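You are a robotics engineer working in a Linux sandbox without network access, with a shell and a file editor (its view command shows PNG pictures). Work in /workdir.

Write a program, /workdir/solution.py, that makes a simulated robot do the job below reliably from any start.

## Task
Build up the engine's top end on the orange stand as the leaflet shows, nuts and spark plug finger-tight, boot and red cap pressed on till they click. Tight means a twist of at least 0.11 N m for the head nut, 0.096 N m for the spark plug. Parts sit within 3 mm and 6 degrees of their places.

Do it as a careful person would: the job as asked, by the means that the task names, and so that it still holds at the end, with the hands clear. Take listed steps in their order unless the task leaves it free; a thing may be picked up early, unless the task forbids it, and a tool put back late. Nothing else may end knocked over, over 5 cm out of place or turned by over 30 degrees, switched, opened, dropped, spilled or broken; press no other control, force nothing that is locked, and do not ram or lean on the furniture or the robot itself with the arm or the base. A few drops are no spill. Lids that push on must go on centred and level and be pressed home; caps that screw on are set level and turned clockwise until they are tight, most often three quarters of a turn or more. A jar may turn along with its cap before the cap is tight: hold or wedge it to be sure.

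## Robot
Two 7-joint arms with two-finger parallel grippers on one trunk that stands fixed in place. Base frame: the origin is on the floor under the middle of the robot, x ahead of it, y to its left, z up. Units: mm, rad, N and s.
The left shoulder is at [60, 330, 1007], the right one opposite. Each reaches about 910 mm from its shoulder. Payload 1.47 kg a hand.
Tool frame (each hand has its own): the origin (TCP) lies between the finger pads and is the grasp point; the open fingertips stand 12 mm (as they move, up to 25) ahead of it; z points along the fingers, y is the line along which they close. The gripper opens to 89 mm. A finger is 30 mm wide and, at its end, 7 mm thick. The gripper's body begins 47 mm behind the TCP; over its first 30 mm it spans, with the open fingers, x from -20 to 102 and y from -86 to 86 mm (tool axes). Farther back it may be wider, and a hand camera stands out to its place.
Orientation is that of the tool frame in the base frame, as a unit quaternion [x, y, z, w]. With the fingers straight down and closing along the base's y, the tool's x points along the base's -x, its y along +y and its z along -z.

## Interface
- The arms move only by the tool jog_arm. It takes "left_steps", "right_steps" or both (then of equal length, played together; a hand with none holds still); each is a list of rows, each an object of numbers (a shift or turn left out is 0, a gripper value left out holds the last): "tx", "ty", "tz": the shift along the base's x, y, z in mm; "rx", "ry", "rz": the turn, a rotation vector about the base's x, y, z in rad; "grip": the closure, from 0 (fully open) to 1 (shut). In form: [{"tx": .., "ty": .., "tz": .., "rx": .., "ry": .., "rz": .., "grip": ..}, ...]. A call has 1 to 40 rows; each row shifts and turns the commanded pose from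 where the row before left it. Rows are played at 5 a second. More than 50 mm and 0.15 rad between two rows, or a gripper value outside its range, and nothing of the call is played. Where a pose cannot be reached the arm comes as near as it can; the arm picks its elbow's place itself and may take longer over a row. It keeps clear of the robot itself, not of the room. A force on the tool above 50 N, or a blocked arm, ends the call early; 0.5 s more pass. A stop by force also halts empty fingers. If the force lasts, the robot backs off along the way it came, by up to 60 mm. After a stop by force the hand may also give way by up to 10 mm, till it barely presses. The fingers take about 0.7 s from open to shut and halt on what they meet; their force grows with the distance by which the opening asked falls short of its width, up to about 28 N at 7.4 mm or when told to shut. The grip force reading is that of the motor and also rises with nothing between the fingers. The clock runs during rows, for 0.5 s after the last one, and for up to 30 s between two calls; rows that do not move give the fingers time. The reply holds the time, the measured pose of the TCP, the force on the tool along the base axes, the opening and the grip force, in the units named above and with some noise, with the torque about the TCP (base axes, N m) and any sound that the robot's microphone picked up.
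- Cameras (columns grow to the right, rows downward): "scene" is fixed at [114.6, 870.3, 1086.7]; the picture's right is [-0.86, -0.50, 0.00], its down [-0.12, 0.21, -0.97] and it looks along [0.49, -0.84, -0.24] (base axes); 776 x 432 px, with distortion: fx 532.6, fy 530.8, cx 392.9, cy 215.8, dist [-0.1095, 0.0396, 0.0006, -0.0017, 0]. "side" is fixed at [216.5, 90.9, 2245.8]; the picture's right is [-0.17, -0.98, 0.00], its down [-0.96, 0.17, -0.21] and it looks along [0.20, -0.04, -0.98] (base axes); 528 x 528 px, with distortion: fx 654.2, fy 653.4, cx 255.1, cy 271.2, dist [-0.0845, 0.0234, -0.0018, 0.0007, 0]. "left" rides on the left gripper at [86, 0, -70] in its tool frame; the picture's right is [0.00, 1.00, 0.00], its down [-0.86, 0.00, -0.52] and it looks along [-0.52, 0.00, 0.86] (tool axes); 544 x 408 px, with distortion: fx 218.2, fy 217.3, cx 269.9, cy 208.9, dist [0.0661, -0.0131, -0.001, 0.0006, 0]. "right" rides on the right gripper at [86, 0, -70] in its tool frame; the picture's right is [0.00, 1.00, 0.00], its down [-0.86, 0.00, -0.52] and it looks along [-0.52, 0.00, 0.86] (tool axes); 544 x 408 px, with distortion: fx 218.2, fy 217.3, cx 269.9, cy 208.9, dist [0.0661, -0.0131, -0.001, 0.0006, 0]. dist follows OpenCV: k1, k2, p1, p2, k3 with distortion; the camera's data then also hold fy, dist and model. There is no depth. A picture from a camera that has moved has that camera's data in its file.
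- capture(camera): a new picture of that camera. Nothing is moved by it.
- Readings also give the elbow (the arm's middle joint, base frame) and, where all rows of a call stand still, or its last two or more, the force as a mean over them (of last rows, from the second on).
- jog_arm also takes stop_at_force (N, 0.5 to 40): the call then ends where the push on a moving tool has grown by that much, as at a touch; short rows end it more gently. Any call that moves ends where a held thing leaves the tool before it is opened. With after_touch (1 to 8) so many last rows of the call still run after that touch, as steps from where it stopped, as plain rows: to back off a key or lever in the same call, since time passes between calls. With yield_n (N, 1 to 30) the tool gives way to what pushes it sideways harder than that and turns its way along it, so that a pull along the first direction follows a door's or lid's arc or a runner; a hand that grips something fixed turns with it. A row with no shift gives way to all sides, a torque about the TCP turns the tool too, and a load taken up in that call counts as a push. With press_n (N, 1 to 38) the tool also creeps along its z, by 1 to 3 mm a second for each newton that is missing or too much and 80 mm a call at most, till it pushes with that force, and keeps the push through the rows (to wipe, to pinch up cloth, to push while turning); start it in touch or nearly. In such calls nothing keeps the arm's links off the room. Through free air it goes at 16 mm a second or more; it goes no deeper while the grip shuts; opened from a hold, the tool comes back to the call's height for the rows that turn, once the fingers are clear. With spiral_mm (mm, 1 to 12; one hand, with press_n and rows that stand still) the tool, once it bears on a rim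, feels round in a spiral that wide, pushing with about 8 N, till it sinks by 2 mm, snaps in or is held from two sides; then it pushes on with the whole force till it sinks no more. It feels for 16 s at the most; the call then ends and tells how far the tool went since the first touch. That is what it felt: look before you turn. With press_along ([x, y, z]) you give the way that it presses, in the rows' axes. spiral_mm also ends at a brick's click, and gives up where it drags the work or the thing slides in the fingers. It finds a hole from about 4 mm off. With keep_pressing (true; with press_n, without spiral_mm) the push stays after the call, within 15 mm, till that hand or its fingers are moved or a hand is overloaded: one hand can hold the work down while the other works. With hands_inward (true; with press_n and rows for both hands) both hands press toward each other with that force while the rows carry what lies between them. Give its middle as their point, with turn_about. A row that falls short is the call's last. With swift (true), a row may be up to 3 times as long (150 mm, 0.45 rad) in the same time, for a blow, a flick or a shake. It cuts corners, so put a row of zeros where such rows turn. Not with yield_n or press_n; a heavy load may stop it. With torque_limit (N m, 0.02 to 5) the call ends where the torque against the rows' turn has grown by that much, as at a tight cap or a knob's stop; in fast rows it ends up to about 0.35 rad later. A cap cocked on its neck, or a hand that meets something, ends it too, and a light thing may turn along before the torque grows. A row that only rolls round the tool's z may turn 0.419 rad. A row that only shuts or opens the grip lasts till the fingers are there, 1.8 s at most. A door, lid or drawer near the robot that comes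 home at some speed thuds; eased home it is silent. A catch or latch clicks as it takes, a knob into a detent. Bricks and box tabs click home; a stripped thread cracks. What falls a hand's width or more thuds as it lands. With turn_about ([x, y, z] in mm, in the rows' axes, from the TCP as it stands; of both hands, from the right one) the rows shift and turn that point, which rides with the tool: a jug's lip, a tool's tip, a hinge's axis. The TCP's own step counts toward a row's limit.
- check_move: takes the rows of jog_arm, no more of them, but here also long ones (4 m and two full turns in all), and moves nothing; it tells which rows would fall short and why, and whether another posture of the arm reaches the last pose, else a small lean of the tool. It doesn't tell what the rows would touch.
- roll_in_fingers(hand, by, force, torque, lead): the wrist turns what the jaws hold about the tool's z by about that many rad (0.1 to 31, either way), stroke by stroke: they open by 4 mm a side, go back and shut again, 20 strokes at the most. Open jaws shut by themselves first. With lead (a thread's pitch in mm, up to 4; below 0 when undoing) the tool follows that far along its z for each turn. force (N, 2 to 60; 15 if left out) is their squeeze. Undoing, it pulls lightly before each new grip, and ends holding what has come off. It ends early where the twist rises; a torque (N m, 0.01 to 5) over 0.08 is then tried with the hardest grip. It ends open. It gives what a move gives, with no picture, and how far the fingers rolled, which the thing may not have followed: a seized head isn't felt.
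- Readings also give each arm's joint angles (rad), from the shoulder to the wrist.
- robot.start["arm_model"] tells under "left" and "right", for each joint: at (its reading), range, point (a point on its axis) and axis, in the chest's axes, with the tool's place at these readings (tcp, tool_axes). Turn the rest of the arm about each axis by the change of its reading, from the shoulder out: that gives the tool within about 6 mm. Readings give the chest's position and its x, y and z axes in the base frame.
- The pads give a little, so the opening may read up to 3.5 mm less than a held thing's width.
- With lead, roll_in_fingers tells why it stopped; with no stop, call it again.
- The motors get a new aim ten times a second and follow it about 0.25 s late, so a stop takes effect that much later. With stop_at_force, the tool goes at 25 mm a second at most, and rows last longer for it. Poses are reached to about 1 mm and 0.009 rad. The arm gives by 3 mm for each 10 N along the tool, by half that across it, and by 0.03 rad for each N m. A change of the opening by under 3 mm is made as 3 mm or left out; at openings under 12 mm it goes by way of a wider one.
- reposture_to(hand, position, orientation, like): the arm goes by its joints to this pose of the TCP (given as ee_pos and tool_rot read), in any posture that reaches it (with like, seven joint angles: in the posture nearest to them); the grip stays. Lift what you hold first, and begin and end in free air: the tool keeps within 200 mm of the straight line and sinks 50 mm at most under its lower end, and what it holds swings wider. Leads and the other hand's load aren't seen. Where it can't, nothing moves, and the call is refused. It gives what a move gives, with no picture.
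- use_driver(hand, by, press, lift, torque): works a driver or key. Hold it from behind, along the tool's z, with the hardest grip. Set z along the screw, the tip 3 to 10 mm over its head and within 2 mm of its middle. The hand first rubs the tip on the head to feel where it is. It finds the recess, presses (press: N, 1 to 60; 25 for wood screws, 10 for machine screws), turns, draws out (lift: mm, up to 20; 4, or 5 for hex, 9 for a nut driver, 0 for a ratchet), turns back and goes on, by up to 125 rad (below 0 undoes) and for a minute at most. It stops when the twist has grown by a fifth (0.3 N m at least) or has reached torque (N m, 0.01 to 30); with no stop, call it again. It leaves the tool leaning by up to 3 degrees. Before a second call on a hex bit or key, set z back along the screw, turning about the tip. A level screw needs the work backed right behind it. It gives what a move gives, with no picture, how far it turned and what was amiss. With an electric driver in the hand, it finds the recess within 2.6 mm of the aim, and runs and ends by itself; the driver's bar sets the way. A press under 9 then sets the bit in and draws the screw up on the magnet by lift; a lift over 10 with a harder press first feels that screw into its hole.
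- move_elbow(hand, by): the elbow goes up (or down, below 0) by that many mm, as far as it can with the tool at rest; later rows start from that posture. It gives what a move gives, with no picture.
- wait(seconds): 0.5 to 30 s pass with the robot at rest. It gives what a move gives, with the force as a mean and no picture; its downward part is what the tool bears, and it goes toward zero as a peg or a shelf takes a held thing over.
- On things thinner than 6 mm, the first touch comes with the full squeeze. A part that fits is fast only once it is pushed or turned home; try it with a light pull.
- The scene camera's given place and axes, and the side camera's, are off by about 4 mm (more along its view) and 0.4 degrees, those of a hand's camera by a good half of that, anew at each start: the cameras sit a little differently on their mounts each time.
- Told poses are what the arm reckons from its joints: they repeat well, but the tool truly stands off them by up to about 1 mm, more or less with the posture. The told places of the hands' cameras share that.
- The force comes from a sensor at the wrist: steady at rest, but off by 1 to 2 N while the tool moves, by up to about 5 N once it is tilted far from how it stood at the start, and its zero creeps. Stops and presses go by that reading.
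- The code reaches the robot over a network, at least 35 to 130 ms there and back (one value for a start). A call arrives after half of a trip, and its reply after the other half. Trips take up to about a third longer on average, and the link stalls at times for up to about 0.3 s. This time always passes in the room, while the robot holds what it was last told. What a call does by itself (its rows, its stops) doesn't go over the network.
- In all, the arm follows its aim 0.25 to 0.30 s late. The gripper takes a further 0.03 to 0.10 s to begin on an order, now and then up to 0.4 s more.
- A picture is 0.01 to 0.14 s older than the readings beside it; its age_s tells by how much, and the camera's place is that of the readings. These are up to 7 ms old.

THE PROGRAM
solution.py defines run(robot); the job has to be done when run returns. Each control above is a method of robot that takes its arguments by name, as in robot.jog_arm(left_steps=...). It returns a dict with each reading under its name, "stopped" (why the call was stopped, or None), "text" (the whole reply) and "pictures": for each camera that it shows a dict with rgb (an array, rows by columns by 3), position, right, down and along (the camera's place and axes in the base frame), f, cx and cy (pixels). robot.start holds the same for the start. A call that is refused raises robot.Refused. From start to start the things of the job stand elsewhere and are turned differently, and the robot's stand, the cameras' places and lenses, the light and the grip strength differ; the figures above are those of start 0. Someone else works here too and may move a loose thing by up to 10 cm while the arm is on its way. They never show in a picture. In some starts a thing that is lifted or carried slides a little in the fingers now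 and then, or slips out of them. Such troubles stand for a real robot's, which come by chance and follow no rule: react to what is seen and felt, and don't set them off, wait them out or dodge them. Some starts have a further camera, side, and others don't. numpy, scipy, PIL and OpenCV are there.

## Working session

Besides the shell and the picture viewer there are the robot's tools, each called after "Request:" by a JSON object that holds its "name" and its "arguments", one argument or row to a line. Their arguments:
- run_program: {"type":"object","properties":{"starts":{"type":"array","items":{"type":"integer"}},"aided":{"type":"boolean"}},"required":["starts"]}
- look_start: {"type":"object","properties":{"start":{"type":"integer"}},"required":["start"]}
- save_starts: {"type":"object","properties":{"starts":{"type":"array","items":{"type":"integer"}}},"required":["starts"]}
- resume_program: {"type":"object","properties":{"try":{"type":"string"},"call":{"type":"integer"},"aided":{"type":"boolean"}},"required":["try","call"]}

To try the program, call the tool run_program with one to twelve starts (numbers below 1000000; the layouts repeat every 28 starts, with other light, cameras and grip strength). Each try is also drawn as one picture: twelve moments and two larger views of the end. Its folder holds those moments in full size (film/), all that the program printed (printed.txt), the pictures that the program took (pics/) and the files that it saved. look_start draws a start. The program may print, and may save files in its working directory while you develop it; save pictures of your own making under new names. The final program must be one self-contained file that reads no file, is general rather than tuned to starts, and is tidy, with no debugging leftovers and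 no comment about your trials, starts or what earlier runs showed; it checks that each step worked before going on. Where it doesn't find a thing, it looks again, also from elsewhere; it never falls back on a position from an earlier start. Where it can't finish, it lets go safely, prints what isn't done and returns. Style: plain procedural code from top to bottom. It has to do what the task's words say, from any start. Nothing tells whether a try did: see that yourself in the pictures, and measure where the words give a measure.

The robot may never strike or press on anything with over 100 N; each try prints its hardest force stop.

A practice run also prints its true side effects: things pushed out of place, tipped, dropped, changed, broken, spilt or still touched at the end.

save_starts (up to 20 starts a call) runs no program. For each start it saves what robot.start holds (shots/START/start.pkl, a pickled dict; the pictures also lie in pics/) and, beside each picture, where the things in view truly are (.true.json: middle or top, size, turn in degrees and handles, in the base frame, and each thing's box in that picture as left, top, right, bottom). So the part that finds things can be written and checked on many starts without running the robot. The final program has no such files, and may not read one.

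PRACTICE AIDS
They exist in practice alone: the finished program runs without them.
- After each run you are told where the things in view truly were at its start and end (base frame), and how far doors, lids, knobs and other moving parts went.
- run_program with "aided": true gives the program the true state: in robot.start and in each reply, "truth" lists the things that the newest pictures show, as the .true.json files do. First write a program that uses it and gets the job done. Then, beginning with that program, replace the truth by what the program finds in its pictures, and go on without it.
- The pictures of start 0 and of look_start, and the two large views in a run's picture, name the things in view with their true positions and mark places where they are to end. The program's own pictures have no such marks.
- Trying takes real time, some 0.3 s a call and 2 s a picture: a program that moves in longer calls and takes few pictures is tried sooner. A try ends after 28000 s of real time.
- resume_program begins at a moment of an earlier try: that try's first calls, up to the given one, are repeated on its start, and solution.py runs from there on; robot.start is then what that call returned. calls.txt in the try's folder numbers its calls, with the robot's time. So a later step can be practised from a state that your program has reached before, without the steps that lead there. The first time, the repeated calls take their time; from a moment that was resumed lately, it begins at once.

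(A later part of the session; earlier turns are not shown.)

```bash
cd /workdir; cat src/g_motion.py src/h_look.py
```

```text
# ---------------------------------------------------------------- moving the arms

def call(job, control, **arguments):
    """Uses one of the robot's controls and keeps its readings."""
    reply = getattr(job["robot"], control)(**arguments)
    job["now"].update(reply)
    job["clicked"] |= "heard: snap" in reply["text"]
    return reply


def tool_pose(job, hand):
    return frame(job["now"][hand + "_ee_pos"], Rotation.from_quat(job["now"][hand + "_tool_rot"]).as_matrix())


def height_of(job, hand):
    return job["now"][hand + "_ee_pos"][2]


def opening_of(job, hand):
    return job["now"][hand + "_opening"]


def row(shift=(0, 0, 0), spin=(0, 0, 0)):
    return dict(zip(("tx", "ty", "tz", "rx", "ry", "rz"), map(float, np.r_[shift, spin])))


def closure(opening):
    return {"grip": float(np.clip(1 - opening / OPEN, 0, 1))}


def rows_along(poses, pace=1.0):
    """Even rows that lead through the poses; at pace 1 they are nearly as long as rows may be."""
    poses = np.array(poses)
    turns = Rotation.from_matrix(poses[:, :3, :3])
    effort = np.maximum(np.linalg.norm(np.diff(poses[:, :3, 3], axis=0), axis=1) / 45,
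                        (turns[1:] * turns[:-1].inv()).magnitude() / 0.14)
    done = np.r_[0, np.cumsum(effort / pace + 1e-6)]
    marks = np.linspace(0, done[-1], int(np.ceil(done[-1])) + 1)
    places = np.array([np.interp(marks, done, poses[:, axis, 3]) for axis in range(3)]).T
    turns = Slerp(done, turns)(marks)
    return [row(*change) for change in zip(np.diff(places, axis=0), (turns[1:] * turns[:-1].inv()).as_rotvec())]


def play(job, hand, rows, **options):
    """Plays rows and tells why they were stopped, if they were. A load that left the fingers ends the try."""
    for start in range(0, len(rows), 40):
        stopped = call(job, "jog_arm", **{hand + "_steps": rows[start:start + 40]}, **options)["stopped"]
        load = job["load"]
        if load and load["hand"] == hand and opening_of(job, hand) < load["asked"] + 2.5:
            job["load"] = None
            raise Missed(f"the {load['kind']} slipped out of the fingers")
        if stopped:
            return stopped
    return None


def move(job, hand, goal, pace=1.0, **options):
    return play(job, hand, rows_along([tool_pose(job, hand), goal], pace), **options)


def settle(job, hand, goal, within=0.5, weights=(1, 1, 0.3)):
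    """Goes straight to a near pose and corrects until it is there."""
    for _ in range(4):
        now = tool_pose(job, hand)
        if np.linalg.norm((goal - now)[:3, 3] * weights) < within and apart(goal[:3, :3], now[:3, :3]) < 0.8:
            return
        move(job, hand, goal, 0.5)
    if np.linalg.norm((goal - tool_pose(job, hand))[:3, 3]) > 3:
        raise Missed("the arm fell short of its pose")


def feel_down(job, hand, by, force, way=UP):
    """Lowers the tool gently and tells whether it touched something. An early touch must be felt twice."""
    end = tool_pose(job, hand)[:3, 3] @ way - by
    for _ in range(3):
        count = max(int(np.ceil(by / 4)), 1)
        if not play(job, hand, [row(-way * by / count)] * count, stop_at_force=force):
            return False
        before, by = by, tool_pose(job, hand)[:3, 3] @ way - end
        if by < 6 or before - by < 1.5:
            break
    return True


def moving_points(job, hand, opening):
    """Points on the hand, while its fingers go to an opening, and on its load."""
    narrow, wide = sorted(max(round(value), 4) for value in (opening, opening_of(job, hand)))
    points = list(hand_points(wide, narrow))
    if job["load"] and job["load"]["hand"] == hand:
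        points.append(carry(job["load"]["pose"], surface(job["load"]["model"]["solids"], 8)))
    return np.vstack(points).astype(np.float32)


def clear_over(job, hand, pose, opening, by):
    """The pose, raised as far as it takes to be so much over all things, and drawn in to be in reach."""
    space, shoulder = free_space(job, everything(job)), job["shoulders"][hand]
    pose = shifted(pose, UP * max(by - gaps(space, "wide", pose[None], moving_points(job, hand, opening))[0], 0))
    return shifted(pose, unit((shoulder - pose[:3, 3]) * LEVEL) * max(5 - spare_reach(shoulder, pose), 0))


def falls_short(job, hand, poses):
    text = job["robot"].check_move(**{hand + "_steps": rows_along(poses, 3.0)[:40]})["text"]
    return "would fall short" in text


def go(job, hand, goal, opening=None, onward=()):
    """Goes to a pose by a free way, with the fingers at an opening when it comes down.

    False if it can't, or if it couldn't go on from there to the onward poses.
    """
    start, shoulder, space = tool_pose(job, hand), job["shoulders"][hand], free_space(job, everything(job))
    points = moving_points(job, hand, opening or opening_of(job, hand))
    ways = [(route(space, shoulder, start, goal, points, pull), pull) for pull in (0, 70, 140)]
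    for way, _ in sorted(ways, key=lambda option: option[0][:, 2, 3].max() + option[1] / 2):
        if falls_short(job, hand, [start, *way, goal, *onward]):
            continue
        rows = rows_along([start, way[0]], 0.8) + [row()] + rows_along(way) + [row()] + rows_along([way[-1], goal], 0.6)
        if opening:
            rows[len(rows) // 3].update(closure(opening))
        if play(job, hand, rows):
            raise Missed("the arm was stopped on its way")
        return np.linalg.norm((goal - tool_pose(job, hand))[:3, 3]) < 8
    return False


def home(job, hand):
    """A pose in free air in front of a hand's shoulder."""
    shoulder = job["shoulders"][hand]
    return frame(shoulder + [330, np.sign(shoulder[1]) * 70, 20], DOWN)


def untangle(job, hand):
    """Brings an arm home by its joints, into the posture that it has at the start but with the wrist unrolled."""
    pose = tool_pose(job, hand)
    inward = unit((job["shoulders"][hand] - pose[:3, 3]) * LEVEL)
    move(job, hand, clear_over(job, hand, shifted(pose, 20 * UP), opening_of(job, hand), 70), 0.6)
    go(job, hand, frame(home(job, hand)[:3, 3] - 100 * inward, pose[:3, :3]))
    like = list(job["robot"].start[hand + "_joint angles"][:6]) + [0.0]
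    with contextlib.suppress(job["robot"].Refused):
        call(job, "reposture_to", hand=hand, position=home(job, hand)[:3, 3].tolist(), like=like,
             orientation=Rotation.from_matrix(DOWN).as_quat().tolist())


def travel(job, hand, goal, opening=None, onward=()):
    """Goes to a pose, after the other hand has gone out of the way."""
    other = HANDS[hand == HANDS[0]]
    if np.linalg.norm((home(job, other) - tool_pose(job, other))[:3, 3]) > 40:
        park(job, other)
    if not go(job, hand, goal, opening, onward):
        untangle(job, hand)
        if not go(job, hand, goal, opening, onward):
            job["banned"][hand].append(goal)
            raise Missed("a pose is out of the arm's reach")


def park(job, hand):
    if not go(job, hand, home(job, hand)) or job["now"][hand + "_joint angles"][5] < 0.3:
        untangle(job, hand)

# ---------------------------------------------------------------- looking

def snapshot(job, hand):
    """A hand camera's picture, with the fingers as they stand in it."""
    picture = call(job, "capture", camera=hand)["pictures"][hand]
    fingers = thing("fingers", tool_pose(job, hand), model(finger_solids(max(opening_of(job, hand), 4))))
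    return {"hand": hand, "picture": picture, "own": [fingers]}


def view_of(job, shot):
    camera = job["cameras"][shot["hand"]]
    return make_view(shot["picture"], told_eye(shot["picture"]) @ camera["fix"], camera["cast"], shot["own"])


def look(job, hand):
    return view_of(job, snapshot(job, hand))


def stand_over(job, hand, place):
    """Brings a hand's camera to look straight down from a place, or from as near to it as is free."""
    shoulder = job["shoulders"][hand]
    place = np.r_[max(place[0], shoulder[0] + 330), place[1:]]
    rotation = turn("z", bearing(place - shoulder) / 2) @ turn("y", -31) @ DOWN
    pose = frame(place - rotation @ (86, 0, -70), rotation)
    travel(job, hand, clear_over(job, hand, pose, OPEN, 30), OPEN)


def look_down(job, hand, place):
    stand_over(job, hand, place)
    return snapshot(job, hand)


def calibrate(job, hand, shots):
    """Learns how a hand's camera truly sits and what cast it has, from pictures with open fingers."""
    pictures = [shot["picture"] for shot in shots]
    told = np.linalg.inv(shots[0]["own"][0]["pose"]) @ told_eye(pictures[0])
    job["cameras"][hand] = {"fix": np.linalg.inv(told) @ true_mount(pictures, told, 88.8),
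                            "cast": np.median([colour_cast(picture["rgb"]) for picture in pictures], axis=0)}


def find_stand(job):
    """Finds the engine on its stand, and with it the bench's height, from high up."""
    for hand, offset in (("left", (540, -240, 125)), ("right", (540, 240, 125)),
                         ("left", (470, 0, 150)), ("right", (470, 0, 150))):
        shot = look_down(job, hand, job["shoulders"][hand] + offset)
        job["cameras"].setdefault(hand, {"fix": np.eye(4), "cast": colour_cast(shot["picture"]["rgb"])})
        view = view_of(job, shot)
        low = np.round(view["eye"][:2, 3]) - (280, 400)
        for bench in job["bench"] + np.array([0, -20, 20, -40, 40]):
            pose, score = find_engine(MODELS["engine"], [view], bench, low, low + (680, 800))
            if score > 0.5:
                return frame(pose[:3, 3], turn("z", bearing(pose[:3, 0]))), shot
    raise Failed("the engine's stand can't be found")


def sight_engine(job, views, anchor=(0, 0, STUD_TOP), shape=None):
    """Brings the engine's pose up to date, so that it is truest at the anchor. False if it has gone from there."""
    engine, load = job["engine"], job["load"]
    others = neighbours(job["parts"], engine["pose"][:3, 3])
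    if load:
        others.append(dict(load, pose=tool_pose(job, load["hand"]) @ load["pose"]))
    pose, score, in_sight = fit(shape or engine["model"], engine["pose"], views, [4, 4, 0.3, 0.1, 0.1, 3], others)
    glimpse = load and load["kind"] == "boot"  # the hand then hides all but the plug, which tells no distance
    if score > 0.3 and (not glimpse or np.linalg.norm((pose - engine["pose"])[:2, 3]) > 3):
        rotation = turn("z", bearing(pose[:3, 0]))
        engine["pose"] = frame(np.r_[(carry(pose, anchor) - rotation @ anchor)[:2], job["bench"]], rotation)
    return score > 0.3 or bool(load and in_sight < 0.1)


def find_engine_again(job):
    """Looks for the engine from above with a free hand, for it may have been moved."""
    engine, views = job["engine"], []
    hands = [hand for hand in HANDS if not job["load"] or hand != job["load"]["hand"]]
    for hand, offset in itertools.product(hands, ((-70, 0, 370), (-30, 90, 350), (-30, -90, 350))):
        views.append(view_of(job, look_down(job, hand, engine["pose"][:3, 3] + offset)))
        if fit(engine["model"], engine["pose"], views, [1, 1, 0.3, 0.1, 0.1, 1])[1] > 0.4:
            return
        pose, score = find_engine(engine["model"], views, job["bench"], job["low"], job["high"])
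        if score > 0.4:
            engine["pose"] = standing(pose[:3, 3], job["bench"], bearing(pose[:3, 0]))
            return
    raise Missed("the engine's stand can't be found")


def in_frame(view, pose):
    """A view with all its poses given in the frame of a pose."""
    back = np.linalg.inv(pose)
    return dict(view, eye=back @ view["eye"], own=[dict(part, pose=back @ part["pose"]) for part in view["own"]])


def sweep(job, offset=(0, 0, 0)):
    """Pictures of the whole work place, by each hand of its side."""
    shots = []
    for hand, side in (("left", 1), ("right", -1)):
        spots = [(15, 0, 300), (20, 170, 265), (20, 370, 265), (-190, 370, 265), (-190, 170, 265), (-170, 0, 300)]
        for spot in spots if hand == "left" else spots[1:-1]:
            with contextlib.suppress(Missed):
                shots.append(look_down(job, hand, job["centre"] + np.multiply(spot, (1, side, 1)) + offset))
    return shots


def lacking(job, kind):
    """How many parts of a kind are still to be fitted but haven't been found."""
    return sum(task["kind"] == kind for task in job["to do"]) - sum(item["kind"] == kind for item in job["parts"])


def find_parts(job, views):
    """Finds anew all the parts that are still to be fitted. What near looks have shown at a place counts more."""
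    def beside(item, others, within):
        return [other for other in others
                if other["kind"] == item["kind"] and np.linalg.norm(middle_of(other) - middle_of(item)) < within]

    def doubts(item):
        return len(beside(item, job["mistakes"], 10))

    confirmed, job["parts"] = [item for item in job["parts"] if item.get("confirmed")], []
    without_plate = dict(job["engine"], model=model(job["engine"]["model"]["solids"][1:]))
    leaflets = [item for item in job["clutter"] if item["kind"] == "leaflet"]
    for engine, kind in itertools.product((job["engine"], without_plate), WANTED):
        wanted = lacking(job, kind)
        found = detect(job, kind, views, job["parts"] + leaflets + [engine], wanted + 3) if wanted else []
        for item in sorted((item for item in found if doubts(item) < 2), key=doubts)[:wanted]:
            same = [other for other in beside(item, confirmed, 5)
                    if abs(other["pose"][:3, 2] @ item["pose"][:3, 2]) > 0.95 and kind in LYING_RADIUS]
            job["parts"].append(same[0] if same else dict(item, views=views_of(views, middle_of(item), 3)))


def search(job, views=()):
    """Looks over the work place, from other places each time, until every part that is needed is found."""
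    views = list(views)
    for _ in job["offsets"]:
        if views and not any(lacking(job, kind) for kind in WANTED):
            return
        job["offsets"] = np.roll(job["offsets"], -1, axis=0)
        views += [view_of(job, shot) for shot in sweep(job, job["offsets"][-1])]
        find_parts(job, views)


def feel_board(job):
    """How much higher a board is than it was seen, by touch."""
    options = [(hand, frame(place + UP * (fingertip(20) + 18), turn("z", bearing(place - shoulder)) @ DOWN))
               for place in free_places(job, everything(job), 30, 30) for hand, shoulder in job["shoulders"].items()]
    if not options:
        return 0.0
    hand, pose = min(options, key=lambda way: awkwardness(job, way[0], way[1][None], 30)[0] + way[1][1, 3] / 1000)
    travel(job, hand, pose, 20)
    touched = feel_down(job, hand, 36, 4)
    error = height_of(job, hand) - fingertip(opening_of(job, hand)) - GIVE - job["bench"] - BOARD
    move(job, hand, shifted(pose, 15 * UP), 0.5)
    return error if touched else 0.0


def map_bench(job, views, engine):
    """Finds the boards, the parts and what else is on the bench, with the engine at this pose."""
    job.update(engine=thing("engine", standing(engine[:3, 3], engine[2, 3], bearing(engine[:3, 0]))), bench=engine[2, 3])
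    job["boards"] = find_boards(views, job["engine"], job["low"], job["high"])
    job["floor"] = free_space(job, job["boards"])["bare"]
    find_parts(job, views)
    job["clutter"] = find_clutter(job, views, job["parts"] + [job["engine"]])


def survey(job):
    """Finds everything on the bench. The bench's height is taken from the engine at first, then felt."""
    pose, overview = find_stand(job)
    job.update(engine=thing("engine", pose), centre=pose[:3, 3], bench=pose[2, 3],
               low=np.round(pose[:2, 3]) - (400, 620), high=np.round(pose[:2, 3]) + (360, 620))
    shots = sweep(job)
    for hand in HANDS:
        calibrate(job, hand, [shot for shot in shots if shot["hand"] == hand])
    views = [view_of(job, shot) for shot in shots + [overview]]
    pose = max((fit(MODELS["engine"], shifted(pose, UP * higher), views, [4, 4, 4, 0.05, 0.05, 3],
                    spans=(8, 6, 6, 4, 4, 3, 2, 2)) for higher in (0, -8, 8)), key=lambda result: result[1])[0]
    map_bench(job, views, pose)
    for offset in job["offsets"]:
        if len(job["boards"]) < 2:
            views += [view_of(job, shot) for shot in sweep(job, offset)]
            map_bench(job, views, pose)
    error = feel_board(job)
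    views = [in_frame(view, frame(-UP * np.clip(error, -2.5, 2.5))) for view in views]
    map_bench(job, views, fit(MODELS["engine"], shifted(pose, UP * error), views, [4, 4, 0.01, 0.05, 0.05, 3])[0])
    search(job, views)


def end_for_end(shape, pose):
    return pose @ frame(2 * shape["middle"], DOWN)


def other_poses(job, item):
    """How else a part could lie where it was seen, with how far off each guess may be and how likely it is."""
    kind, pose, place = item["kind"], item["pose"], middle_of(item)
    free, flat = [3, 3, 3, 10, 10, 10], [3, 3, 0.05, 0.1, 0.1, 10]
    options = [(pose, free, 0.0)]
    if kind == "barrel":
        options += [(pose @ frame(rotation=turn("z", angle)), free, -0.01) for angle in (90, 180, 270)]
    if kind in SYMMETRY:
        return options + [(settled(job, kind, pose), flat, 0.05)]
    floors = {ground(job, place + 10 * heading(way)) for way in range(0, 360, 45)}
    if kind == "cap" and len(floors) > 1:
        options += [(guess, free, 0.0) for guess in leaning(kind, place, job["bench"])]
    if kind == "washer":
        options += [(guess, [4, 4, 1.5, 25, 25, 25], -0.05) for guess in on_edge(place, ground(job, place))]
    if abs(pose[2, 2]) > 0.8 or kind not in LYING_RADIUS:
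        return options + [(standing(place, z + 8 * (kind == "washer" and pose[2, 3] > z + 4)), flat, 0.1) for z in floors]
    options.append((end_for_end(item["model"], pose), free, 0.0))
    return options + [(lying(kind, place, z, bearing(pose[:3, 2]) + turned), flat, 0.04 if kind == "plug" else 0.08)
                      for z in floors for turned in (0, 180)]


def look_again(job, hand, item):
    """Brings a part's pose up to date with a near picture. Ends the try if the part isn't there any more."""
    view, kind, shape = look(job, hand), item["kind"], item["model"]
    known = [other for other in job["parts"] + [job["engine"]] if other is not item]
    near, level = neighbours(known, middle_of(item)), [4, 4, 0.05, 0.1, 0.1, 8]
    score = fit(shape, item["pose"], [view], level, near)[1]
    if score < 0.5:
        fresh = detect(job, kind, [view], known, 1)
        if fresh and fresh[0]["rank"] > score + odds(job, kind, item["pose"], [view]) + 0.12:
            moved = np.linalg.norm(middle_of(fresh[0]) - middle_of(item)) > 6
            item.update(fresh[0], views=[] if moved else item["views"])
            near = neighbours(known, middle_of(item))
        elif score < LEAST_SCORE * (0.6 if item.get("confirmed") else 1):
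            job["parts"] = [other for other in job["parts"] if other is not item]
            job["mistakes"].append(item)
            raise Missed(f"the {kind} isn't where it was seen")
    item["views"] = item["views"][:2] + item["views"][2:][-1:] + [view]
    fits = [(fit(shape, guess, item["views"], spread, near, (4, 3, 2, 2)), bonus)
            for guess, spread, bonus in other_poses(job, item)]
    pose = max(((pose, score + bonus + odds(job, kind, pose, item["views"])) for (pose, score, _), bonus in fits),
               key=lambda option: option[1])[0]
    item["pose"], item["score"], _ = fit(shape, pose, [view], level, near, (4, 3, 2, 2))
    item["confirmed"] = True


def sight_load(job, view):
    """Corrects how the load sits in the fingers.

    One view tells little of a small thing's distance, so that is taken to have slid the way its weight pulls.
    """
    load = job["load"]
    shape, tool = load["model"], tool_pose(job, load["hand"])
    level = frame(tool[:3, 3], turn("z", bearing(tool[:3, 1]) - 90))
    view, guess = in_frame(view, level), np.linalg.inv(level) @ tool @ load["pose"]
    if is_round(load["kind"]):
        firm, slid, spans = [0.3, 0.2, 0.3, 0.3, 1, 0.3], [0.3, 0.2, 3, 0.3, 8, 0.3], (4, 3, 2, 2)
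    else:
        firm, slid, spans = [2, 2, 2, 3, 3, 2], [3, 2, 3, 3, 8, 2], (8, 6, 4, 3, 2, 2)
    if load["kind"] == "washer":
        slid[4] = 1.5
    options = [(fit(shape, guess, [view], firm, spans=spans), 0.12)]
    options += [(fit(shape, shifted(guess, -UP * by), [view], slid, spans=(8, 6, 4, 3, 2, 2)), 0.0) for by in (0, 4)]
    if load["kind"] in ("nut", "plug", "boot"):
        other_way = fit(shape, end_for_end(shape, guess), [view], slid, spans=spans)
        bore_up = load["kind"] == "nut" and bore_sign(view, other_way[0]) == 1
        options.append((other_way, 0.4 if bore_up else -0.15))
    (pose, score, _), bonus = max(options, key=lambda option: option[0][1] + option[1])
    if score + max(bonus, 0) > 0.35:
        load["pose"] = np.linalg.inv(tool) @ level @ pose


def dowel_shows(view, seat):
    """Whether a seated dowel's bright rim shows in front of its stud."""
    top = carry(seat, UP * 16)
    way = bearing(view["eye"][:3, 3] - top)
    arc = np.array([heading(way + angle) for angle in range(-40, 41, 10)])
    tops = top + np.outer(np.arange(-1, 1.1, 0.5), heading(way))[:, None]
    outer, inner = (sample(view["shades"]["light"], pixels(view, tops + radius * arc)).mean(1) for radius in (5.1, 2.0))
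    return (outer - inner).max() > 0.12


def gasket_shows(view, kind, seat, engine):
    """Whether a gasket's colour or its glare, and not bare metal, shows all round the bore."""
    ring = carry(seat, circle(33, GASKET))
    spots = pixels(view, ring)[None]
    covered = np.maximum(sample(view["shades"][WANTED[kind][0]], spots), 1 - sample(view["shades"]["grey"], spots))[0]
    return np.sum((covered < 0.4) & ~hidden(view, ring, view["own"] + [engine])) < 5


def seen_at(job, kind, seat, views):
    """The part that the views show at or near a seat, or None. All this is in the engine's frame."""
    if kind == "dowel":
        return thing(kind, seat) if dowel_shows(views[-1], seat) else None
    engine = dict(job["engine"], pose=np.eye(4))
    if kind.endswith("gasket") and not any(gasket_shows(view, kind, seat, engine) for view in views):
        return None
    options = [(shifted(seat, UP * higher), [1, 1, 3, 3, 3, 2]) for higher in (0, 8)]
    if kind == "washer":  # it may hang aslant on its stud's tip
        options[1:] = [(seat @ frame(UP * 12, turn("z", angle) @ turn("y", 50)), [1, 1, 1, 8, 8, 8])
                       for angle in range(0, 360, 30)]
    fits = [fit(MODELS[kind], guess, views, spread, [engine], (4, 3, 2, 2)) for guess, spread in options]
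    pose, score, in_sight = max(fits, key=lambda result: result[1])
    return thing(kind, pose, score=score) if score > LEAST_SCORE and in_sight > 0.1 else None
```

```bash
cd /workdir; cat src/i_steps.py
```

```text
# ---------------------------------------------------------------- handling the parts

def approach(job, plan, goal):
    """Brings the hand over a part, looking at it from nearer each time. Returns the plan as it then stands."""
    item, height = plan["item"], 60
    for _ in range(6):
        hand, pose, opening = plan["hand"], plan["pose"], plan["opening"]
        if height > 30:
            travel(job, hand, clear_over(job, hand, shifted(pose, UP * height), opening, 15), opening, [pose])
        else:
            above = shifted(pose, UP * height)
            move(job, hand, frame(np.r_[above[:2, 3], tool_pose(job, hand)[2, 3]], above[:3, :3]), 0.7)
            if feel_down(job, hand, tool_pose(job, hand)[2, 3] - above[2, 3], 5):
                move(job, hand, shifted(tool_pose(job, hand), UP * 20))
        look_again(job, hand, item)
        plan = best_plan(job, item, goal, [hand], pose) or best_plan(job, item, goal)
        if plan is None:
            raise Missed(f"the {item['kind']} can't be taken as it lies")
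        near = (plan["hand"] == hand and apart(plan["pose"][:3, :3], pose[:3, :3]) < 18
                and np.linalg.norm((plan["pose"] - pose)[:2, 3]) < 16)
        if near and height < 60:
            return plan
        height = 24 if near else 60
    raise Missed(f"the {item['kind']} can't be made out")


def way_out(pose):
    """The steepest way up along the fingers' pads."""
    return unit(UP - pose[2, 1] * pose[:3, 1])


def pick(job, plan, goal):
    """Takes a part and lifts it."""
    plan = approach(job, plan, goal)
    hand, item, pose, width = plan["hand"], plan["item"], plan["pose"], plan["width"]
    way = way_out(pose)
    item.update(views=[], confirmed=False, tries=item.get("tries", 0) + 1)
    job["tried"].append(pose)
    if abs(opening_of(job, hand) - plan["opening"]) > 2:
        play(job, hand, [closure(plan["opening"])])
    thin = GRIPS[item["kind"]][0]["thin"]
    settle(job, hand, shifted(pose, 22 * way), 0.5 if thin else 0.9)
    touched = feel_down(job, hand, (tool_pose(job, hand) - pose)[:3, 3] @ way + 4 * plan["touching"], 4, way)
    if touched and height_of(job, hand) - pose[2, 3] > 3 + fingertip(opening_of(job, hand)) - fingertip(width):
        move(job, hand, shifted(pose, 40 * way), 0.4)
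        raise Missed(f"the fingers met something beside the {item['kind']}")
    if thin and not touched:
        settle(job, hand, pose, 0.6, (1, 1, 1))
    taken = tool_pose(job, hand)
    hold = frame((np.linalg.inv(taken) @ pose)[:3, 3] * [1, 0, 1]) @ np.linalg.inv(pose) @ levelled(item)
    asked = width - 5 if plan["touching"] or width < 4 else width - 7 if width > 80 else 0
    bear_down = [row(-2.5 * way), row()] + [closure(width + by) for by in (5, 2, -1) if width + by < plan["opening"] - 3]
    play(job, hand, bear_down * bool(touched and plan["touching"]) + [closure(asked)])
    least = max(asked + 2.5, min(8, width - 7) if item.get("rough") else width - (11 if item["kind"] in CLICKING else 7))
    if not least < opening_of(job, hand) < width + 3:
        play(job, hand, [closure(plan["opening"])] + [row(10 * way)] * 4)
        raise Missed(f"the fingers didn't get hold of the {item['kind']}")
    job["load"] = dict(thing(item["kind"], hold), hand=hand, width=width, asked=asked, rested=item["pose"],
                       taken=taken, tries=item["tries"])
    play(job, hand, [row(8 * way)] * 2 + [row(15 * UP)] * 2)
    job["parts"] = [other for other in job["parts"] if other is not item]


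def release_pose(job, goal):
    """The tool's best pose for bringing its load to one of the goal's targets."""
    load = job["load"]
    pose = best_release(job, free_space(job, everything(job)), load["hand"], np.linalg.inv(load["pose"])[None],
                        np.array([load["width"]]), np.zeros(1), goal, slack=2)[2]
    if pose is None:
        raise Missed(f"the {load['kind']} can't be put down as it is held")
    return pose


def let_go(job, rise):
    """Opens the fingers a little and lifts them off the load. Returns where that was let go."""
    load, job["load"] = job["load"], None
    hand = load["hand"]
    pose = tool_pose(job, hand) @ load["pose"]
    count, way = int(rise // 12) + 1, way_out(tool_pose(job, hand))
    play(job, hand, [closure(load["width"] + 7), row(), row(4 * way)] + [row(rise / count * way)] * count)
    return pose


def lay_down(job, goal=None):
    """Lays the load down at a goal. With none, it goes back where it was taken, unless that was on the engine."""
    load = job["load"]
    if goal is None and load["rested"][2, 3] < job["bench"] + 40:
        pose = load["taken"]
    else:
        pose = release_pose(job, goal or goal_aside(job, dict(load, pose=load["rested"])))
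    travel(job, load["hand"], shifted(pose, 25 * UP), onward=[pose])
    settle(job, load["hand"], shifted(pose, 20 * UP), 0.9)
    feel_down(job, load["hand"], 21, 3)
    target = pose @ load["pose"]
    let_go(job, 35)
    if not (goal and goal["tilt"]):  # what tips over has to be looked for
        job["parts"].append(dict(thing(load["kind"], target), views=[], tries=0 if goal else load["tries"]))


def set_aside(job, item, onward=None):
    """Moves a part to where it is out of the way and easy to take."""
    plan, goal = plan_aside(job, item, onward)
    if plan is None:
        return False
    pick(job, plan, goal)
    lay_down(job, goal)
    return True


def drag(job, item):
    """Drags a part under the fingertips to where it can be taken. False if there is no such way."""
    plan = plan_drag(job, item)
    if plan is None:
        return False
    hand, opening, pose, target = plan
    travel(job, hand, clear_over(job, hand, shifted(pose, 50 * UP), opening, 15), opening, [pose])
    planned = dict(item)
    look_again(job, hand, item)
    if np.linalg.norm(middle_of(item) - middle_of(planned)) > 4:
        return True
    settle(job, hand, shifted(pose, middle_of(item) - middle_of(planned) + 15 * UP), 0.9)
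    feel_down(job, hand, 19, 3)
    way = [dragged(planned, target, share) @ tool_pose(job, hand) for share in np.linspace(0, 1, 5)]
    play(job, hand, rows_along(way, 0.15), press_n=6, press_along=[0, 0, -1])
    play(job, hand, [row(5 * UP)] + [row(15 * UP)] * 3)
    item.update(pose=target, views=[], tries=0, reviewed=False, rough=False)
    look_again(job, hand, item)
    return True


def line_up(job, task):
    """Brings the load just over its place, by sight. Returns the tool's pose at the seat and where to let go."""
    load, over = job["load"], UP * (task["entry"] + 8)
    hand, pose = load["hand"], release_pose(job, goal_of(job, task))
    for attempt in range(5):
        travel(job, hand, shifted(pose, over), onward=[pose])
        view = look(job, hand)
        sight_load(job, view)
        if (pose @ load["pose"])[2, 2] < 0 and task["kind"] != "dowel":
            raise Missed(f"the {task['kind']} is upside down")
        if not sight_engine(job, [view], task["seat"][:3, 3] + UP * task["entry"]) and attempt == 0:
            find_engine_again(job)
            pose = release_pose(job, goal_of(job, task))
            continue
        poses = alike(task["kind"], job["engine"]["pose"] @ task["seat"], 1) @ np.linalg.inv(load["pose"])
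        before, pose = pose, poses[apart(poses[:, :3, :3], pose[:3, :3]).argmin()]
        space = free_space(job, everything(job))
        drop = -headroom(space, pose[None], min(load["width"] + 6, OPEN), load["width"], slack=2)[0][0]
        if drop > task["drop"] + 4:
            pose = release_pose(job, goal_of(job, task))
        elif np.linalg.norm((pose - before)[:3, 3]) < 5 + attempt and apart(pose[:3, :3], before[:3, :3]) < 4 + attempt:
            settle(job, hand, shifted(pose, over - 2 * UP))
            return pose, float(np.clip(drop, 0, task["drop"]))
    raise Missed(f"the {task['kind']} can't be lined up")


def feel_round(job, hand, press):
    """Feels for the hole under the load and pushes it in. Returns the reply."""
    return call(job, "jog_arm", **{hand + "_steps": [row()] * 3}, press_n=press, spiral_mm=3, press_along=[0, 0, -1])


def lower(job, task, seat_z, drop):
    """Lowers the load toward its seat, feeling round where it bears on a rim. Tells whether it got there."""
    hand, kind = job["load"]["hand"], task["kind"]
    loose = kind == "dowel" or drop > 8.2
    level = seat_z + (drop if loose else min(drop, 5))
    for _ in range(8):
        before = height_of(job, hand)
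        feel_down(job, hand, before - (level if loose else seat_z - 3), 4)
        if height_of(job, hand) < level + 2:
            return True
        if before - height_of(job, hand) < 1.5:
            before = height_of(job, hand)
            in_hole = feel_round(job, hand, task["press"])["stopped"]
            sunk = before - height_of(job, hand)
            if height_of(job, hand) < level + (4 if in_hole and sunk < 1 else 2):
                return True
            if sunk < 1:
                return False
    return False


def slip_on(job, level, leeway):
    """Lowers a washer over its stud's tip till the fingers meet the fins. False if it bears on the tip."""
    hand = job["load"]["hand"]
    for _ in range(3):
        play(job, hand, [row(-UP)] * int(height_of(job, hand) - level + 2.5), stop_at_force=2)
        if height_of(job, hand) < level + leeway:
            return True
    return False


def push_on(job, task, seat_z):
    """Pushes the held cap or boot onto its place. Tells whether it is on, clicked home or not."""
    hand = job["load"]["hand"]
    job["clicked"] = False
    feel_down(job, hand, height_of(job, hand) - seat_z - 1, 4)
    for press in (task["press"], 35):
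        if not job["clicked"]:
            feel_round(job, hand, press)
    return job["clicked"] or height_of(job, hand) < seat_z + 5


def press_home(job, task):
    """Presses the cap or the boot with the shut fingers till it clicks."""
    hand = job["turner"]
    top = carry(job["engine"]["pose"] @ task["seat"], UP * 2 * MODELS[task["kind"]]["middle"][2])
    pose = frame(top + UP * (fingertip(4) + 15), turn("z", bearing(top - job["shoulders"][hand])) @ DOWN)
    travel(job, hand, pose, 4)
    feel_down(job, hand, 17, 4)
    for press in (task["press"], 35):
        if not job["clicked"]:
            play(job, hand, [row()] * 8, press_n=press)
    move(job, hand, shifted(pose, 10 * UP), 0.4)
    if not job["clicked"]:
        print(f"the {task['kind']} was pressed, but no click was heard")


def rub_home(job, task, pose):
    """Rubs a gasket that hangs on a dowel from its pose down into its place, under the fingertips."""
    hand, seat = job["turner"], job["engine"]["pose"] @ task["seat"]
    poses = alike(task["kind"], seat) @ frame(UP * (task["entry"] + fingertip(76) + 10), DOWN)
    over = poses[np.abs(twist(job["shoulders"][hand], poses)).argmin()]
    travel(job, hand, over, 76)
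    settle(job, hand, over)
    feel_down(job, hand, task["entry"] + 10, 4)
    way = [dragged(thing(task["kind"], pose), seat, share) @ tool_pose(job, hand) for share in (0, 1)]
    play(job, hand, [row()] * 3 + rows_along(way, 0.05) + [row()] * 3, press_n=5, press_along=[0, 0, -1])
    for _ in range(2):
        if height_of(job, hand) > seat[2, 3] + GASKET + fingertip(76) + 2:
            feel_round(job, hand, task["press"])
    move(job, hand, over, 0.4)


def unhook(job, task, pose):
    """Strokes over a washer that hangs aslant on its stud's tip, from its low side on, so that it tips and falls."""
    hand, way = job["turner"], -unit(pose[:3, 2] * LEVEL)
    start = carry(job["engine"]["pose"] @ task["seat"], UP * (task["entry"] + fingertip(4) + 1.2)) - 15 * way
    poses = np.array([frame(start, turn("z", bearing(way) + angle) @ DOWN) for angle in (-90, 90)])
    start = poses[np.abs(twist(job["shoulders"][hand], poses)).argmin()]
    travel(job, hand, shifted(start, 15 * UP), 4)
    settle(job, hand, start, 0.6, (0.5, 0.5, 1))
    play(job, hand, [row(1.5 * way)] * 12, stop_at_force=8)
    play(job, hand, [row(8 * UP)] * 2 + [closure(30)])


def put(job, task):
    """Brings the load into its place on the engine and lets go of it."""
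    hand = job["load"]["hand"]
    for attempt in range(3):
        pose, drop = line_up(job, task)
        if task["kind"] == "washer":
            there = slip_on(job, pose[2, 3] + drop, 0.3 + attempt)
        else:
            there = push_on(job, task, pose[2, 3]) if task["kind"] in CLICKING else lower(job, task, pose[2, 3], drop)
        if there:
            let_go(job, min(pose[2, 3] + task["entry"] + 35 - height_of(job, hand), 70))
            return
        now = tool_pose(job, hand)
        move(job, hand, shifted(now, UP * (pose[2, 3] + task["entry"] + 8 - now[2, 3])), 0.3)
    raise Missed(f"the {task['kind']} doesn't go into its place")


def check_seat(job, hand, task, seat, rolls=(None, -60, 60)):
    """Looks whether a part sits at a seat (a pose in the engine's frame); else it is a loose part again.

    It looks with the tool rolled so far from facing outward; for None, from where the hand is.
    A gasket or a washer that hangs over its seat is helped down.
    """
    kind, engine, views, found = task["kind"], job["engine"], [], None
    shape, rolls = with_part(engine["model"], kind, seat), list(rolls) * (2 if kind == "washer" else 1)
    while rolls:
        roll = rolls.pop(0)
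        if roll is not None:
            place = (engine["pose"] @ seat)[:3, 3]
            over = frame(place, turn("z", bearing(place - job["shoulders"][hand]) + roll) @ DOWN)
            over[2, 3] = job["bench"] + max(STUD_TOP, seat[2, 3] + 2 * MODELS[kind]["middle"][2]) + 35
            travel(job, hand, clear_over(job, hand, over, opening_of(job, hand), 15))
        view = look(job, hand)
        sight_engine(job, [view], seat[:3, 3], shape)
        views.append(in_frame(view, engine["pose"]))
        found = seen_at(job, kind, seat, views)
        if found and np.linalg.norm((found["pose"] - seat)[:3, 3]) < 2.5 and found["pose"][2, 2] > 0.994:
            return
        hangs = found and rolls and np.linalg.norm((found["pose"] - seat)[:2, 3]) < 3
        if hangs and kind.endswith("gasket"):
            rub_home(job, task, engine["pose"] @ found["pose"])
            views = []
        elif hangs and kind == "washer" and found["pose"][2, 2] < 0.9 and len(views) > 1:
            unhook(job, task, engine["pose"] @ found["pose"])
            views = []
    if found:
        job["parts"].append(dict(found, pose=engine["pose"] @ found["pose"], views=[]))
    raise Missed(f"the {kind} isn't seen in its place")


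def stroke(job, hand, opening):
    """Takes a new grip and turns clockwise. Returns the angle (rad) and the twist (N m); None if nothing is there."""
    back = 2.65 - (1 if hand == "left" else -1) * job["now"][hand + "_joint angles"][6]
    count = int(abs(back) // 0.415) + 1
    play(job, hand, [closure(opening)] + [row(spin=UP * back / count)] * count + [row(), closure(0)])
    if opening_of(job, hand) < 9:
        return None
    start, twists = job["now"][hand + "_joint angles"][6], [0.0]
    if play(job, hand, [row(spin=UP * -0.415)] * 13, torque_limit=0.12):
        for count in (3, 1, 1, 1, 1):
            play(job, hand, [row(spin=UP * -0.05)] * count)
            twists.append(job["now"][hand + "_moment"][2])
            if twists[-1] > 0.18:
                break
    return abs(job["now"][hand + "_joint angles"][6] - start), max(twists)


def screw_down(job, task):
    """Turns a nut or the plug clockwise with the fingers, stroke by stroke, until it is tight."""
    kind, hand, engine = task["kind"], job["turner"], job["engine"]
    opening, tips = 23 if kind == "nut" else 27, job["bench"] + HEAD_FOOT + HEAD + 4.2
    top = task["seat"] @ frame(UP * (2 * MODELS[kind]["middle"][2] + 6 + fingertip(opening)))
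    rotation = turn("z", bearing((engine["pose"] @ top)[:3, 3] - job["shoulders"][hand]) + 40) @ DOWN
    for _ in range(3):
        hover = frame((engine["pose"] @ top)[:3, 3], rotation)
        travel(job, hand, hover, opening)
        if not sight_engine(job, [look(job, hand)], task["seat"][:3, 3], with_part(engine["model"], kind, task["seat"])):
            find_engine_again(job)
        elif np.linalg.norm((engine["pose"] @ top - hover)[:3, 3]) < 6:
            break
    hover = frame((engine["pose"] @ top)[:3, 3], rotation)
    settle(job, hand, hover)
    feel_down(job, hand, height_of(job, hand) - fingertip(opening) - tips, 4)
    turned, twisted = 0.0, 0.0
    while turned < 65 and twisted < 0.14 and height_of(job, hand) < tips + fingertip(opening) + 5:
        result = stroke(job, hand, opening)
        if result is None:
            break
        turned, twisted = turned + max(result[0], 2), result[1]
    count = int((hover[2, 3] - tips - 20) // 10) + 1
    play(job, hand, [closure(opening), row()] + [row(10 * UP)] * count)
    if twisted < 0.14:
        check_seat(job, hand, task, task["seat"])
        job["parts"].append(dict(thing(kind, engine["pose"] @ task["seat"]), views=[]))
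        raise Missed(f"the {kind} doesn't take the thread")
    if turned < 25:
        check_seat(job, hand, task, task["tight"])


def choose(job, task):
    """The plan for the easiest of the parts that a step could use, or None."""
    goal, plans = goal_of(job, task), []
    usable = [item for item in job["parts"]
              if item["kind"] == task["kind"] and item.get("tries", 0) < 3 and not item.get("rough")]
    for item in sorted(usable, key=lambda item: -item["score"]):
        plans += [plan for plan in [best_plan(job, item, goal)] if plan]
        if plans and plans[-1]["cost"] < 3:
            break
    return min(plans, key=lambda plan: plan["cost"] + plan["item"].get("tries", 0), default=None)


def make_room(job, task):
    """Does something about parts that can't be fitted as they lie. False if there is nothing to be done.

    It lays one of them aside, looks at one from near, lays a neighbour aside, takes one roughly or drags one away.
    """
    stuck = [item for item in job["parts"] if item["kind"] == task["kind"]]
    if any(set_aside(job, item, goal_of(job, task)) for item in stuck if item.get("tries", 0) < 4):
        return True
    for item in stuck:
        if not item.get("reviewed"):
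            item["reviewed"] = True
            hand = min(HANDS, key=lambda hand: np.linalg.norm(job["shoulders"][hand] - middle_of(item)))
            stand_over(job, hand, middle_of(item) + (-25, 0, 150))
            look_again(job, hand, item)
            return True
    for item in stuck:
        for other in neighbours(job["parts"], middle_of(item), 75):
            in_way = other["kind"] not in (item["kind"], "washer") and not can_take(job, item, everything(job, item))
            if in_way and can_take(job, item, [one for one in everything(job, item) if one is not other]):
                if set_aside(job, other):
                    return True
    for item in stuck:
        item["tries"] = 0
        if item["kind"] not in ("washer", "head") and not item.get("rough"):
            item["rough"] = True
            return True
    return any(drag(job, item) for item in stuck if middle_of(item)[2] < job["bench"] + 40)


def install(job, task, plan):
    """Takes a part, puts it in its place and makes it fast. One that slips out over its place may fall into it."""
    pick(job, plan, goal_of(job, task))
    hand, job["clicked"] = job["load"]["hand"], False
    try:
        put(job, task)
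    except Missed as reason:
        away = (tool_pose(job, hand) - job["engine"]["pose"] @ task["seat"])[:2, 3]
        if job["load"] or np.linalg.norm(away) > 60:
            raise
        print(f"{reason} over its place")
        check_seat(job, hand, task, task["seat"], (0, -60, 60))
    if task["kind"] in CLICKING and not job["clicked"]:
        hand = job["turner"]
        press_home(job, task)
    if task["kind"] in ("nut", "plug"):
        screw_down(job, task)
    else:
        check_seat(job, hand, task, task["seat"])
    job["engine"]["model"] = with_part(job["engine"]["model"], task["kind"], task["tight"])


def do_step(job, task):
    """Fits one part, trying again where a try goes wrong."""
    dead_ends = 0
    for attempt in range(24):
        try:
            if job["load"]:
                lay_down(job)
            if attempt in (9, 17) or not any(item["kind"] == task["kind"] for item in job["parts"]):
                search(job)
            if not any(item["kind"] == task["kind"] for item in job["parts"]):
                raise Failed(f"no {task['kind']} can be found")
            plan = choose(job, task)
            if plan:
                install(job, task, plan)
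                return
            if not make_room(job, task):
                dead_ends += 1
                if dead_ends > 3:
                    break
                search(job)
        except (Missed, job["robot"].Refused) as reason:
            print(f"{reason}; trying again")
    raise Failed(f"the {task['kind']} couldn't be fitted")


def slide_stand(job, shift):
    """Draws the stand nearer by the engine's piston."""
    engine, options = job["engine"], []
    for hand, angle, (lean, z) in itertools.product(HANDS, range(0, 360, 90), ((0, 118), (10, 120), (20, 130))):
        pose = engine["pose"] @ frame(UP * z, turn("z", angle) @ turn("y", -lean) @ DOWN)
        options.append((awkwardness(job, hand, pose[None], 198 - z)[0] + lean / 15, hand, pose, 198 - z))
    _, hand, pose, over = min(options, key=lambda option: option[0])
    travel(job, hand, shifted(pose, UP * over), 62)
    before = engine["pose"]
    if not sight_engine(job, [look(job, hand)], (0, 0, 117)):
        find_engine_again(job)
        return
    pose = engine["pose"] @ np.linalg.inv(before) @ pose
    settle(job, hand, shifted(pose, UP * over))
    feel_down(job, hand, over, 6)
    play(job, hand, [closure(0)])
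    start = tool_pose(job, hand)
    if start[2, 3] < pose[2, 3] + 6 and 42 < opening_of(job, hand) < 52:
        move(job, hand, shifted(start, shift + 4 * unit(shift)), 0.2)
        engine["pose"] = shifted(engine["pose"], (tool_pose(job, hand) - start)[:3, 3] * LEVEL)
        move(job, hand, shifted(tool_pose(job, hand), -3 * unit(shift)))
    play(job, hand, [closure(62), row()] + [row(UP * over / 6)] * 6)
    sight_engine(job, [look(job, hand)])


def in_the_way(job, shift):
    """The parts that the stand would run into, or that would lie too near the built engine to be taken."""
    engine, shape = job["engine"], job["engine"]["model"]
    for task in STEPS:
        shape = with_part(shape, task["kind"], task["tight"])
    built = thing("engine", shifted(engine["pose"], shift), shape)
    return [item for item in neighbours(job["parts"], built["pose"][:3, 3], 150 + np.linalg.norm(shift))
            if shift.any() and highest_within(free_space(job, [item]), swept_plate(engine, shift)) > job["bench"] + 1
            or is_round(item["kind"]) and not can_take(job, item, job["boards"] + [built])]


def bring_in_reach(job):
    """Makes sure that one hand can stand straight over every stud, as it must to turn the nuts."""
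    for _ in range(8):
        job["turner"], shift = best_slide(job)
        shift *= np.linalg.norm(shift) >= 8
        try:
            if any(set_aside(job, item) for item in in_the_way(job, shift)):
                continue
            if not shift.any():
                return
            slide_stand(job, shift)
        except Missed as reason:
            print(f"{reason}; trying again")
            if job["load"]:
                lay_down(job)


def order_washers(job):
    """Puts those studs first that the washers are the hardest to bring to, for they are to have the first choice."""
    def ease(task):
        plans = [best_plan(job, item, goal_of(job, task)) for item in job["parts"] if item["kind"] == "washer"]
        return sum(20 - plan["cost"] for plan in plans if plan)

    count = sum(task["kind"] == "washer" for task in job["to do"])
    job["to do"][:count] = sorted(job["to do"][:count], key=ease)


def finish(job):
    """Lays down what is still held and takes both hands clear."""
    try:
        if job["load"]:
            lay_down(job)
        for hand in HANDS:
            park(job, hand)
    except (Missed, job["robot"].Refused) as reason:
        print(f"the hands can't be taken clear: {reason}")


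def run(robot):
    chest = np.array(robot.start["chest position"], float)
    job = {"robot": robot, "now": dict(robot.start), "load": None, "clicked": False, "cameras": {}, "to do": list(STEPS),
           "shoulders": {"left": chest + (60, 330, 0), "right": chest + (60, -330, 0)},
           "banned": {hand: [] for hand in HANDS}, "tried": [], "mistakes": [],
           "offsets": np.array([(60, 60, 40), (-50, -70, 60), (0, 110, 90)]),
           "bench": chest[2] - 267, "low": np.array([0.0, -700.0]), "high": np.array([1000.0, 700.0]),
           "engine": None, "boards": [], "clutter": [], "parts": []}
    try:
        survey(job)
        bring_in_reach(job)
        while job["to do"]:
            if job["to do"][0]["kind"] == "washer":
                order_washers(job)
            do_step(job, job["to do"][0])
            print(f"fitted: {job['to do'].pop(0)['kind']}")
    except (Failed, Missed, robot.Refused) as reason:
        print(f"stopped: {reason}")
        print("not done: " + ", ".join(task["kind"] for task in job["to do"]))
    finish(job)
```

```bash
cd /workdir/tmp; cat f1.py | head -60; cat lib.py | head -80; (OMP_NUM_THREADS=1 python s1.py > s1.out 2>&1 &) ; ls /workdir; ls /workdir/runs 2>/dev/null | tail -5
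```

```text
from lib import *
import re
C=[(151,'cap'),(155,'cap'),(156,'cap'),(157,'cap'),(156,'base gasket'),(157,'head gasket'),(149,'barrel'),(151,'barrel'),(155,'barrel'),(159,'barrel'),(148,'head gasket'),(156,'head gasket'),(150,'head'),(153,'head'),(154,'head'),(157,'head'),(158,'head')]
def looks_after(s,kind):
    L=open('../runs/042_start%d/log.txt'%s).read().split('\n');on=False;out=[]
    for l in L:
        if 'FORCED %s '%kind in l and (kind!='head' or 'gasket' not in l): on=True
        if on and l.startswith(' STEP'): break
        if on and l.strip().startswith('look '): out.append((int(l.split()[1]),l.split()[2]))
    return out
def truth_of(s,kind,ns):
    for n,_ in ns:
        d=loadlook('../runs/042_start%d/look%03d.pkl'%(s,n))
        c=[t for t in d['truth'] if t['name']==NAMES.get(kind,kind)]
        if c and n>ns[0][0]+2: return c[0]
if __name__=='__main__':
  ims=[]
  for s,kind in C:
    ns=looks_after(s,kind);T=truth_of(s,kind,ns)
    sw=[n for n,w in ns if 'sweep' in w][:10];D=[loadlook('../runs/042_start%d/look%03d.pkl'%(s,n)) for n in sw];V=[lookview(d) for d in D]
    e=D[0]['job']['engine']['pose'];P=np.array(T['centre']) if T else carry(e,(0,-40,60))
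    print(s,kind,T and (T['centre'],T['yaw'],T['tilt'],carry(np.linalg.inv(e),P).round()),sw[0])
    v=views_of(V,P,1)[0];im=closeup(v,thing('x',frame(P),dict(model([post(.1,0,.1)]))),85 if T else 130,250);cv2.putText(im,'%d %s'%(s,kind),(3,14),0,.5,(0,255,255));ims.append(im)
  sheet(ims,6)
import sys,glob,json,pickle,time
sys.path.insert(0,'/workdir/tmp')
for _f in sorted(glob.glob('/workdir/src/[a-z]_*.py')): exec(compile(open(_f).read(),_f,'exec'))
import geo,truth as TR
np.set_printoptions(precision=2,suppress=True,linewidth=200)
def toolpose(st,h): return frame(st[h+'_ee_pos'],Rotation.from_quat(st[h+'_tool_rot']).as_matrix())
def survey_views(s,pat='runs/012_start%d/pics/0*%s.png'):
    st=geo.start(s);V=[]
    for h in HANDS:
        P=[geo.load(f) for f in sorted(glob.glob('/workdir/'+pat%(s,h)))]
        told=np.linalg.inv(toolpose(st,h))@told_eye(st['pictures'][h])
        m=true_mount(P,told,88.8);cast=np.median([colour_cast(p['rgb']) for p in P[1:]],0)
        for p in P[1:]:
            tool=told_eye(p)@np.linalg.inv(told)
            v=make_view(p,tool@m,cast,[thing('hand',tool,model(finger_solids(88.8)))]);v['rgb']=p['rgb'];v['fix']=np.linalg.inv(told)@m;V.append(v)
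    return V
def draw(view,items,scale=1,box=None,others=()):
    im=view['rgb'][:,:,::-1];o=np.zeros(2)
    if box is not None:
        c,r=box;im=cv2.getRectSubPix(np.ascontiguousarray(im),(2*r+1,2*r+1),(float(c[0]),float(c[1])));o=np.array(c)-r
    im=cv2.resize(im,None,fx=scale,fy=scale,interpolation=cv2.INTER_CUBIC);im=(255*(im/255.)**.8).astype(np.uint8)
    for it in items:
        if not it['model']['edges']: 
            for b in it['model']['solids']: cv2.polylines(im,[cv2.convexHull(((pixels(view,carry(it['pose'],b['corners']))-o+.5)*scale-.5).round().astype(np.int32))],True,(255,255,0),1)
            continue
        p=edge_points(view,it['model'],it['pose'],others)[0]
        for u in (pixels(view,carry(it['pose'],p))-o+.5)*scale-.5: cv2.circle(im,tuple(u.round().astype(int).tolist()),1 if scale>2.5 else 0,(255,0,255),-1)
    return im
def closeup(view,it,half,out=260,others=()):
    m=middle_of(it);r=int(half*218/np.linalg.norm(m-view['eye'][:3,3]))
    im=draw(view,[it],out/(2*r+1),(pixels(view,m[None])[0],r),others);return cv2.resize(im,(out,out))
def sheet(ims,cols,f='/workdir/tmp/a.png'):
    ims=list(ims)
    while len(ims)%cols: ims.append(ims[0]*0)
    cv2.imwrite(f,np.vstack([np.hstack(ims[i:i+cols]) for i in range(0,len(ims),cols)]))
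NAMES={'barrel':'cylinder barrel','head':'cylinder head','base gasket':'base gasket','head gasket':'head gasket','nut':'head nut','washer':'copper washer','dowel':'hollow dowel','plug':'spark plug','boot':'plug boot','cap':'filler cap'}
def views_from(s,files):
    st=geo.start(s%28 if s<28 else s%28);M={};V=[]
    for h in HANDS:
        P=[geo.load(f) for f in sorted(glob.glob('/workdir/runs/012_start%d/pics/0*%s.png'%(s,h)))]
        told=np.linalg.inv(toolpose(st,h))@told_eye(st['pictures'][h]);M[h]=told,true_mount(P,told,88.8),np.median([colour_cast(p['rgb']) for p in P[1:]],0)
    for f in files:
        p=geo.load(f);told,m,cast=M['left' if 'left' in f.split('/')[-1] else 'right'];tool=told_eye(p)@np.linalg.inv(told)
        v=make_view(p,tool@m,cast,[thing('hand',tool,model(finger_solids(88.8)))]);v['rgb']=p['rgb'];v['f']=f;V.append(v)
    return V
def loadlook(f):
    d=pickle.load(open(f,'rb'));d['shot']['picture']['rgb']=cv2.imdecode(d['shot']['picture']['rgb'],1);return d
def lookview(d,job=None):
    v=view_of(job or d['job'],d['shot']);v['rgb']=d['shot']['picture']['rgb'];return v
def relink(job):
    job.setdefault("tried",[])
    job["floor"]=free_space(job,job["boards"])["bare"]
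    for k in job['parts']: k['model']=MODELS[k['kind']];k['views']=[]
    return job
def worldof(s):
    f=[f for f in sorted(glob.glob('/workdir/runs/0*_start*/world.pkl')) if int(f.split('start')[1].split('/')[0])%28==s][-1]
    return relink(pickle.load(open(f,'rb'))),f[:-9]
def compare(s,job):
    T=TR.things(s);e,a=TR.engine(s);p=job['engine']['pose'];L=['%d E%s a%.1f'%(s,(p[:3,3]-np.r_[e,740]).round(1),wrapped(bearing(p[:3,0])-np.degrees(a)))]
    for it in job['parts']:
        k=it['kind'];m=middle_of(it)+(it['pose'][:3,0]*6 if k=='barrel' else 0);c=[t for t in T if t['name']==NAMES.get(k,k)];t=min(c,key=lambda t:np.linalg.norm(t['centre']-m)) if c else None
        tilt=np.degrees(np.arccos(it['pose'][2,2]));x=''
        if t and np.linalg.norm(m-t['centre'])<15:
            d=m-t['centre'];da=wrapped(bearing(it['pose'][:3,2])-t['yaw']+90) if k=='nut' else wrapped(bearing(it['pose'][:3,0])-t['yaw'])
            da={'barrel':da,'nut':da,'head':wrapped(2*da)/2}.get(k,wrapped(4*da)/4 if 'gask' in k else 0)
            if np.abs(d).max()>2.5: x+=' d%s'%d.round()
            if abs(tilt-t['tilt'])>6: x+=' t%d/%d'%(tilt,t['tilt'])
            if abs(da)>5: x+=' a%d'%da
        elif k in('dowel','washer','barrel','head','base gasket','head gasket'): x+=' FALSE%s'%m.round()
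        elif k in('plug','boot','nut') and abs(tilt-90)>12: x+=' t%d'%tilt
        if x or it['score']<.4: L.append('%s %d%s'%(k,100*it['score'],x))
    L+=['%s%s'%(c['kind'],(c['model']['corners'].min(0)[:2]-e).round()) for c in job['clutter'] if c['kind']=='leaflet']+['boards %d'%len(job['boards'])]+['LACK '+k for k in WANTED if lacking(job,k)]
    print(' | '.join(L))
build.py
dev
pics
runs
shots
solution.py
src
start0
tmp
042_start155
042_start156
042_start157
042_start158
042_start159
```

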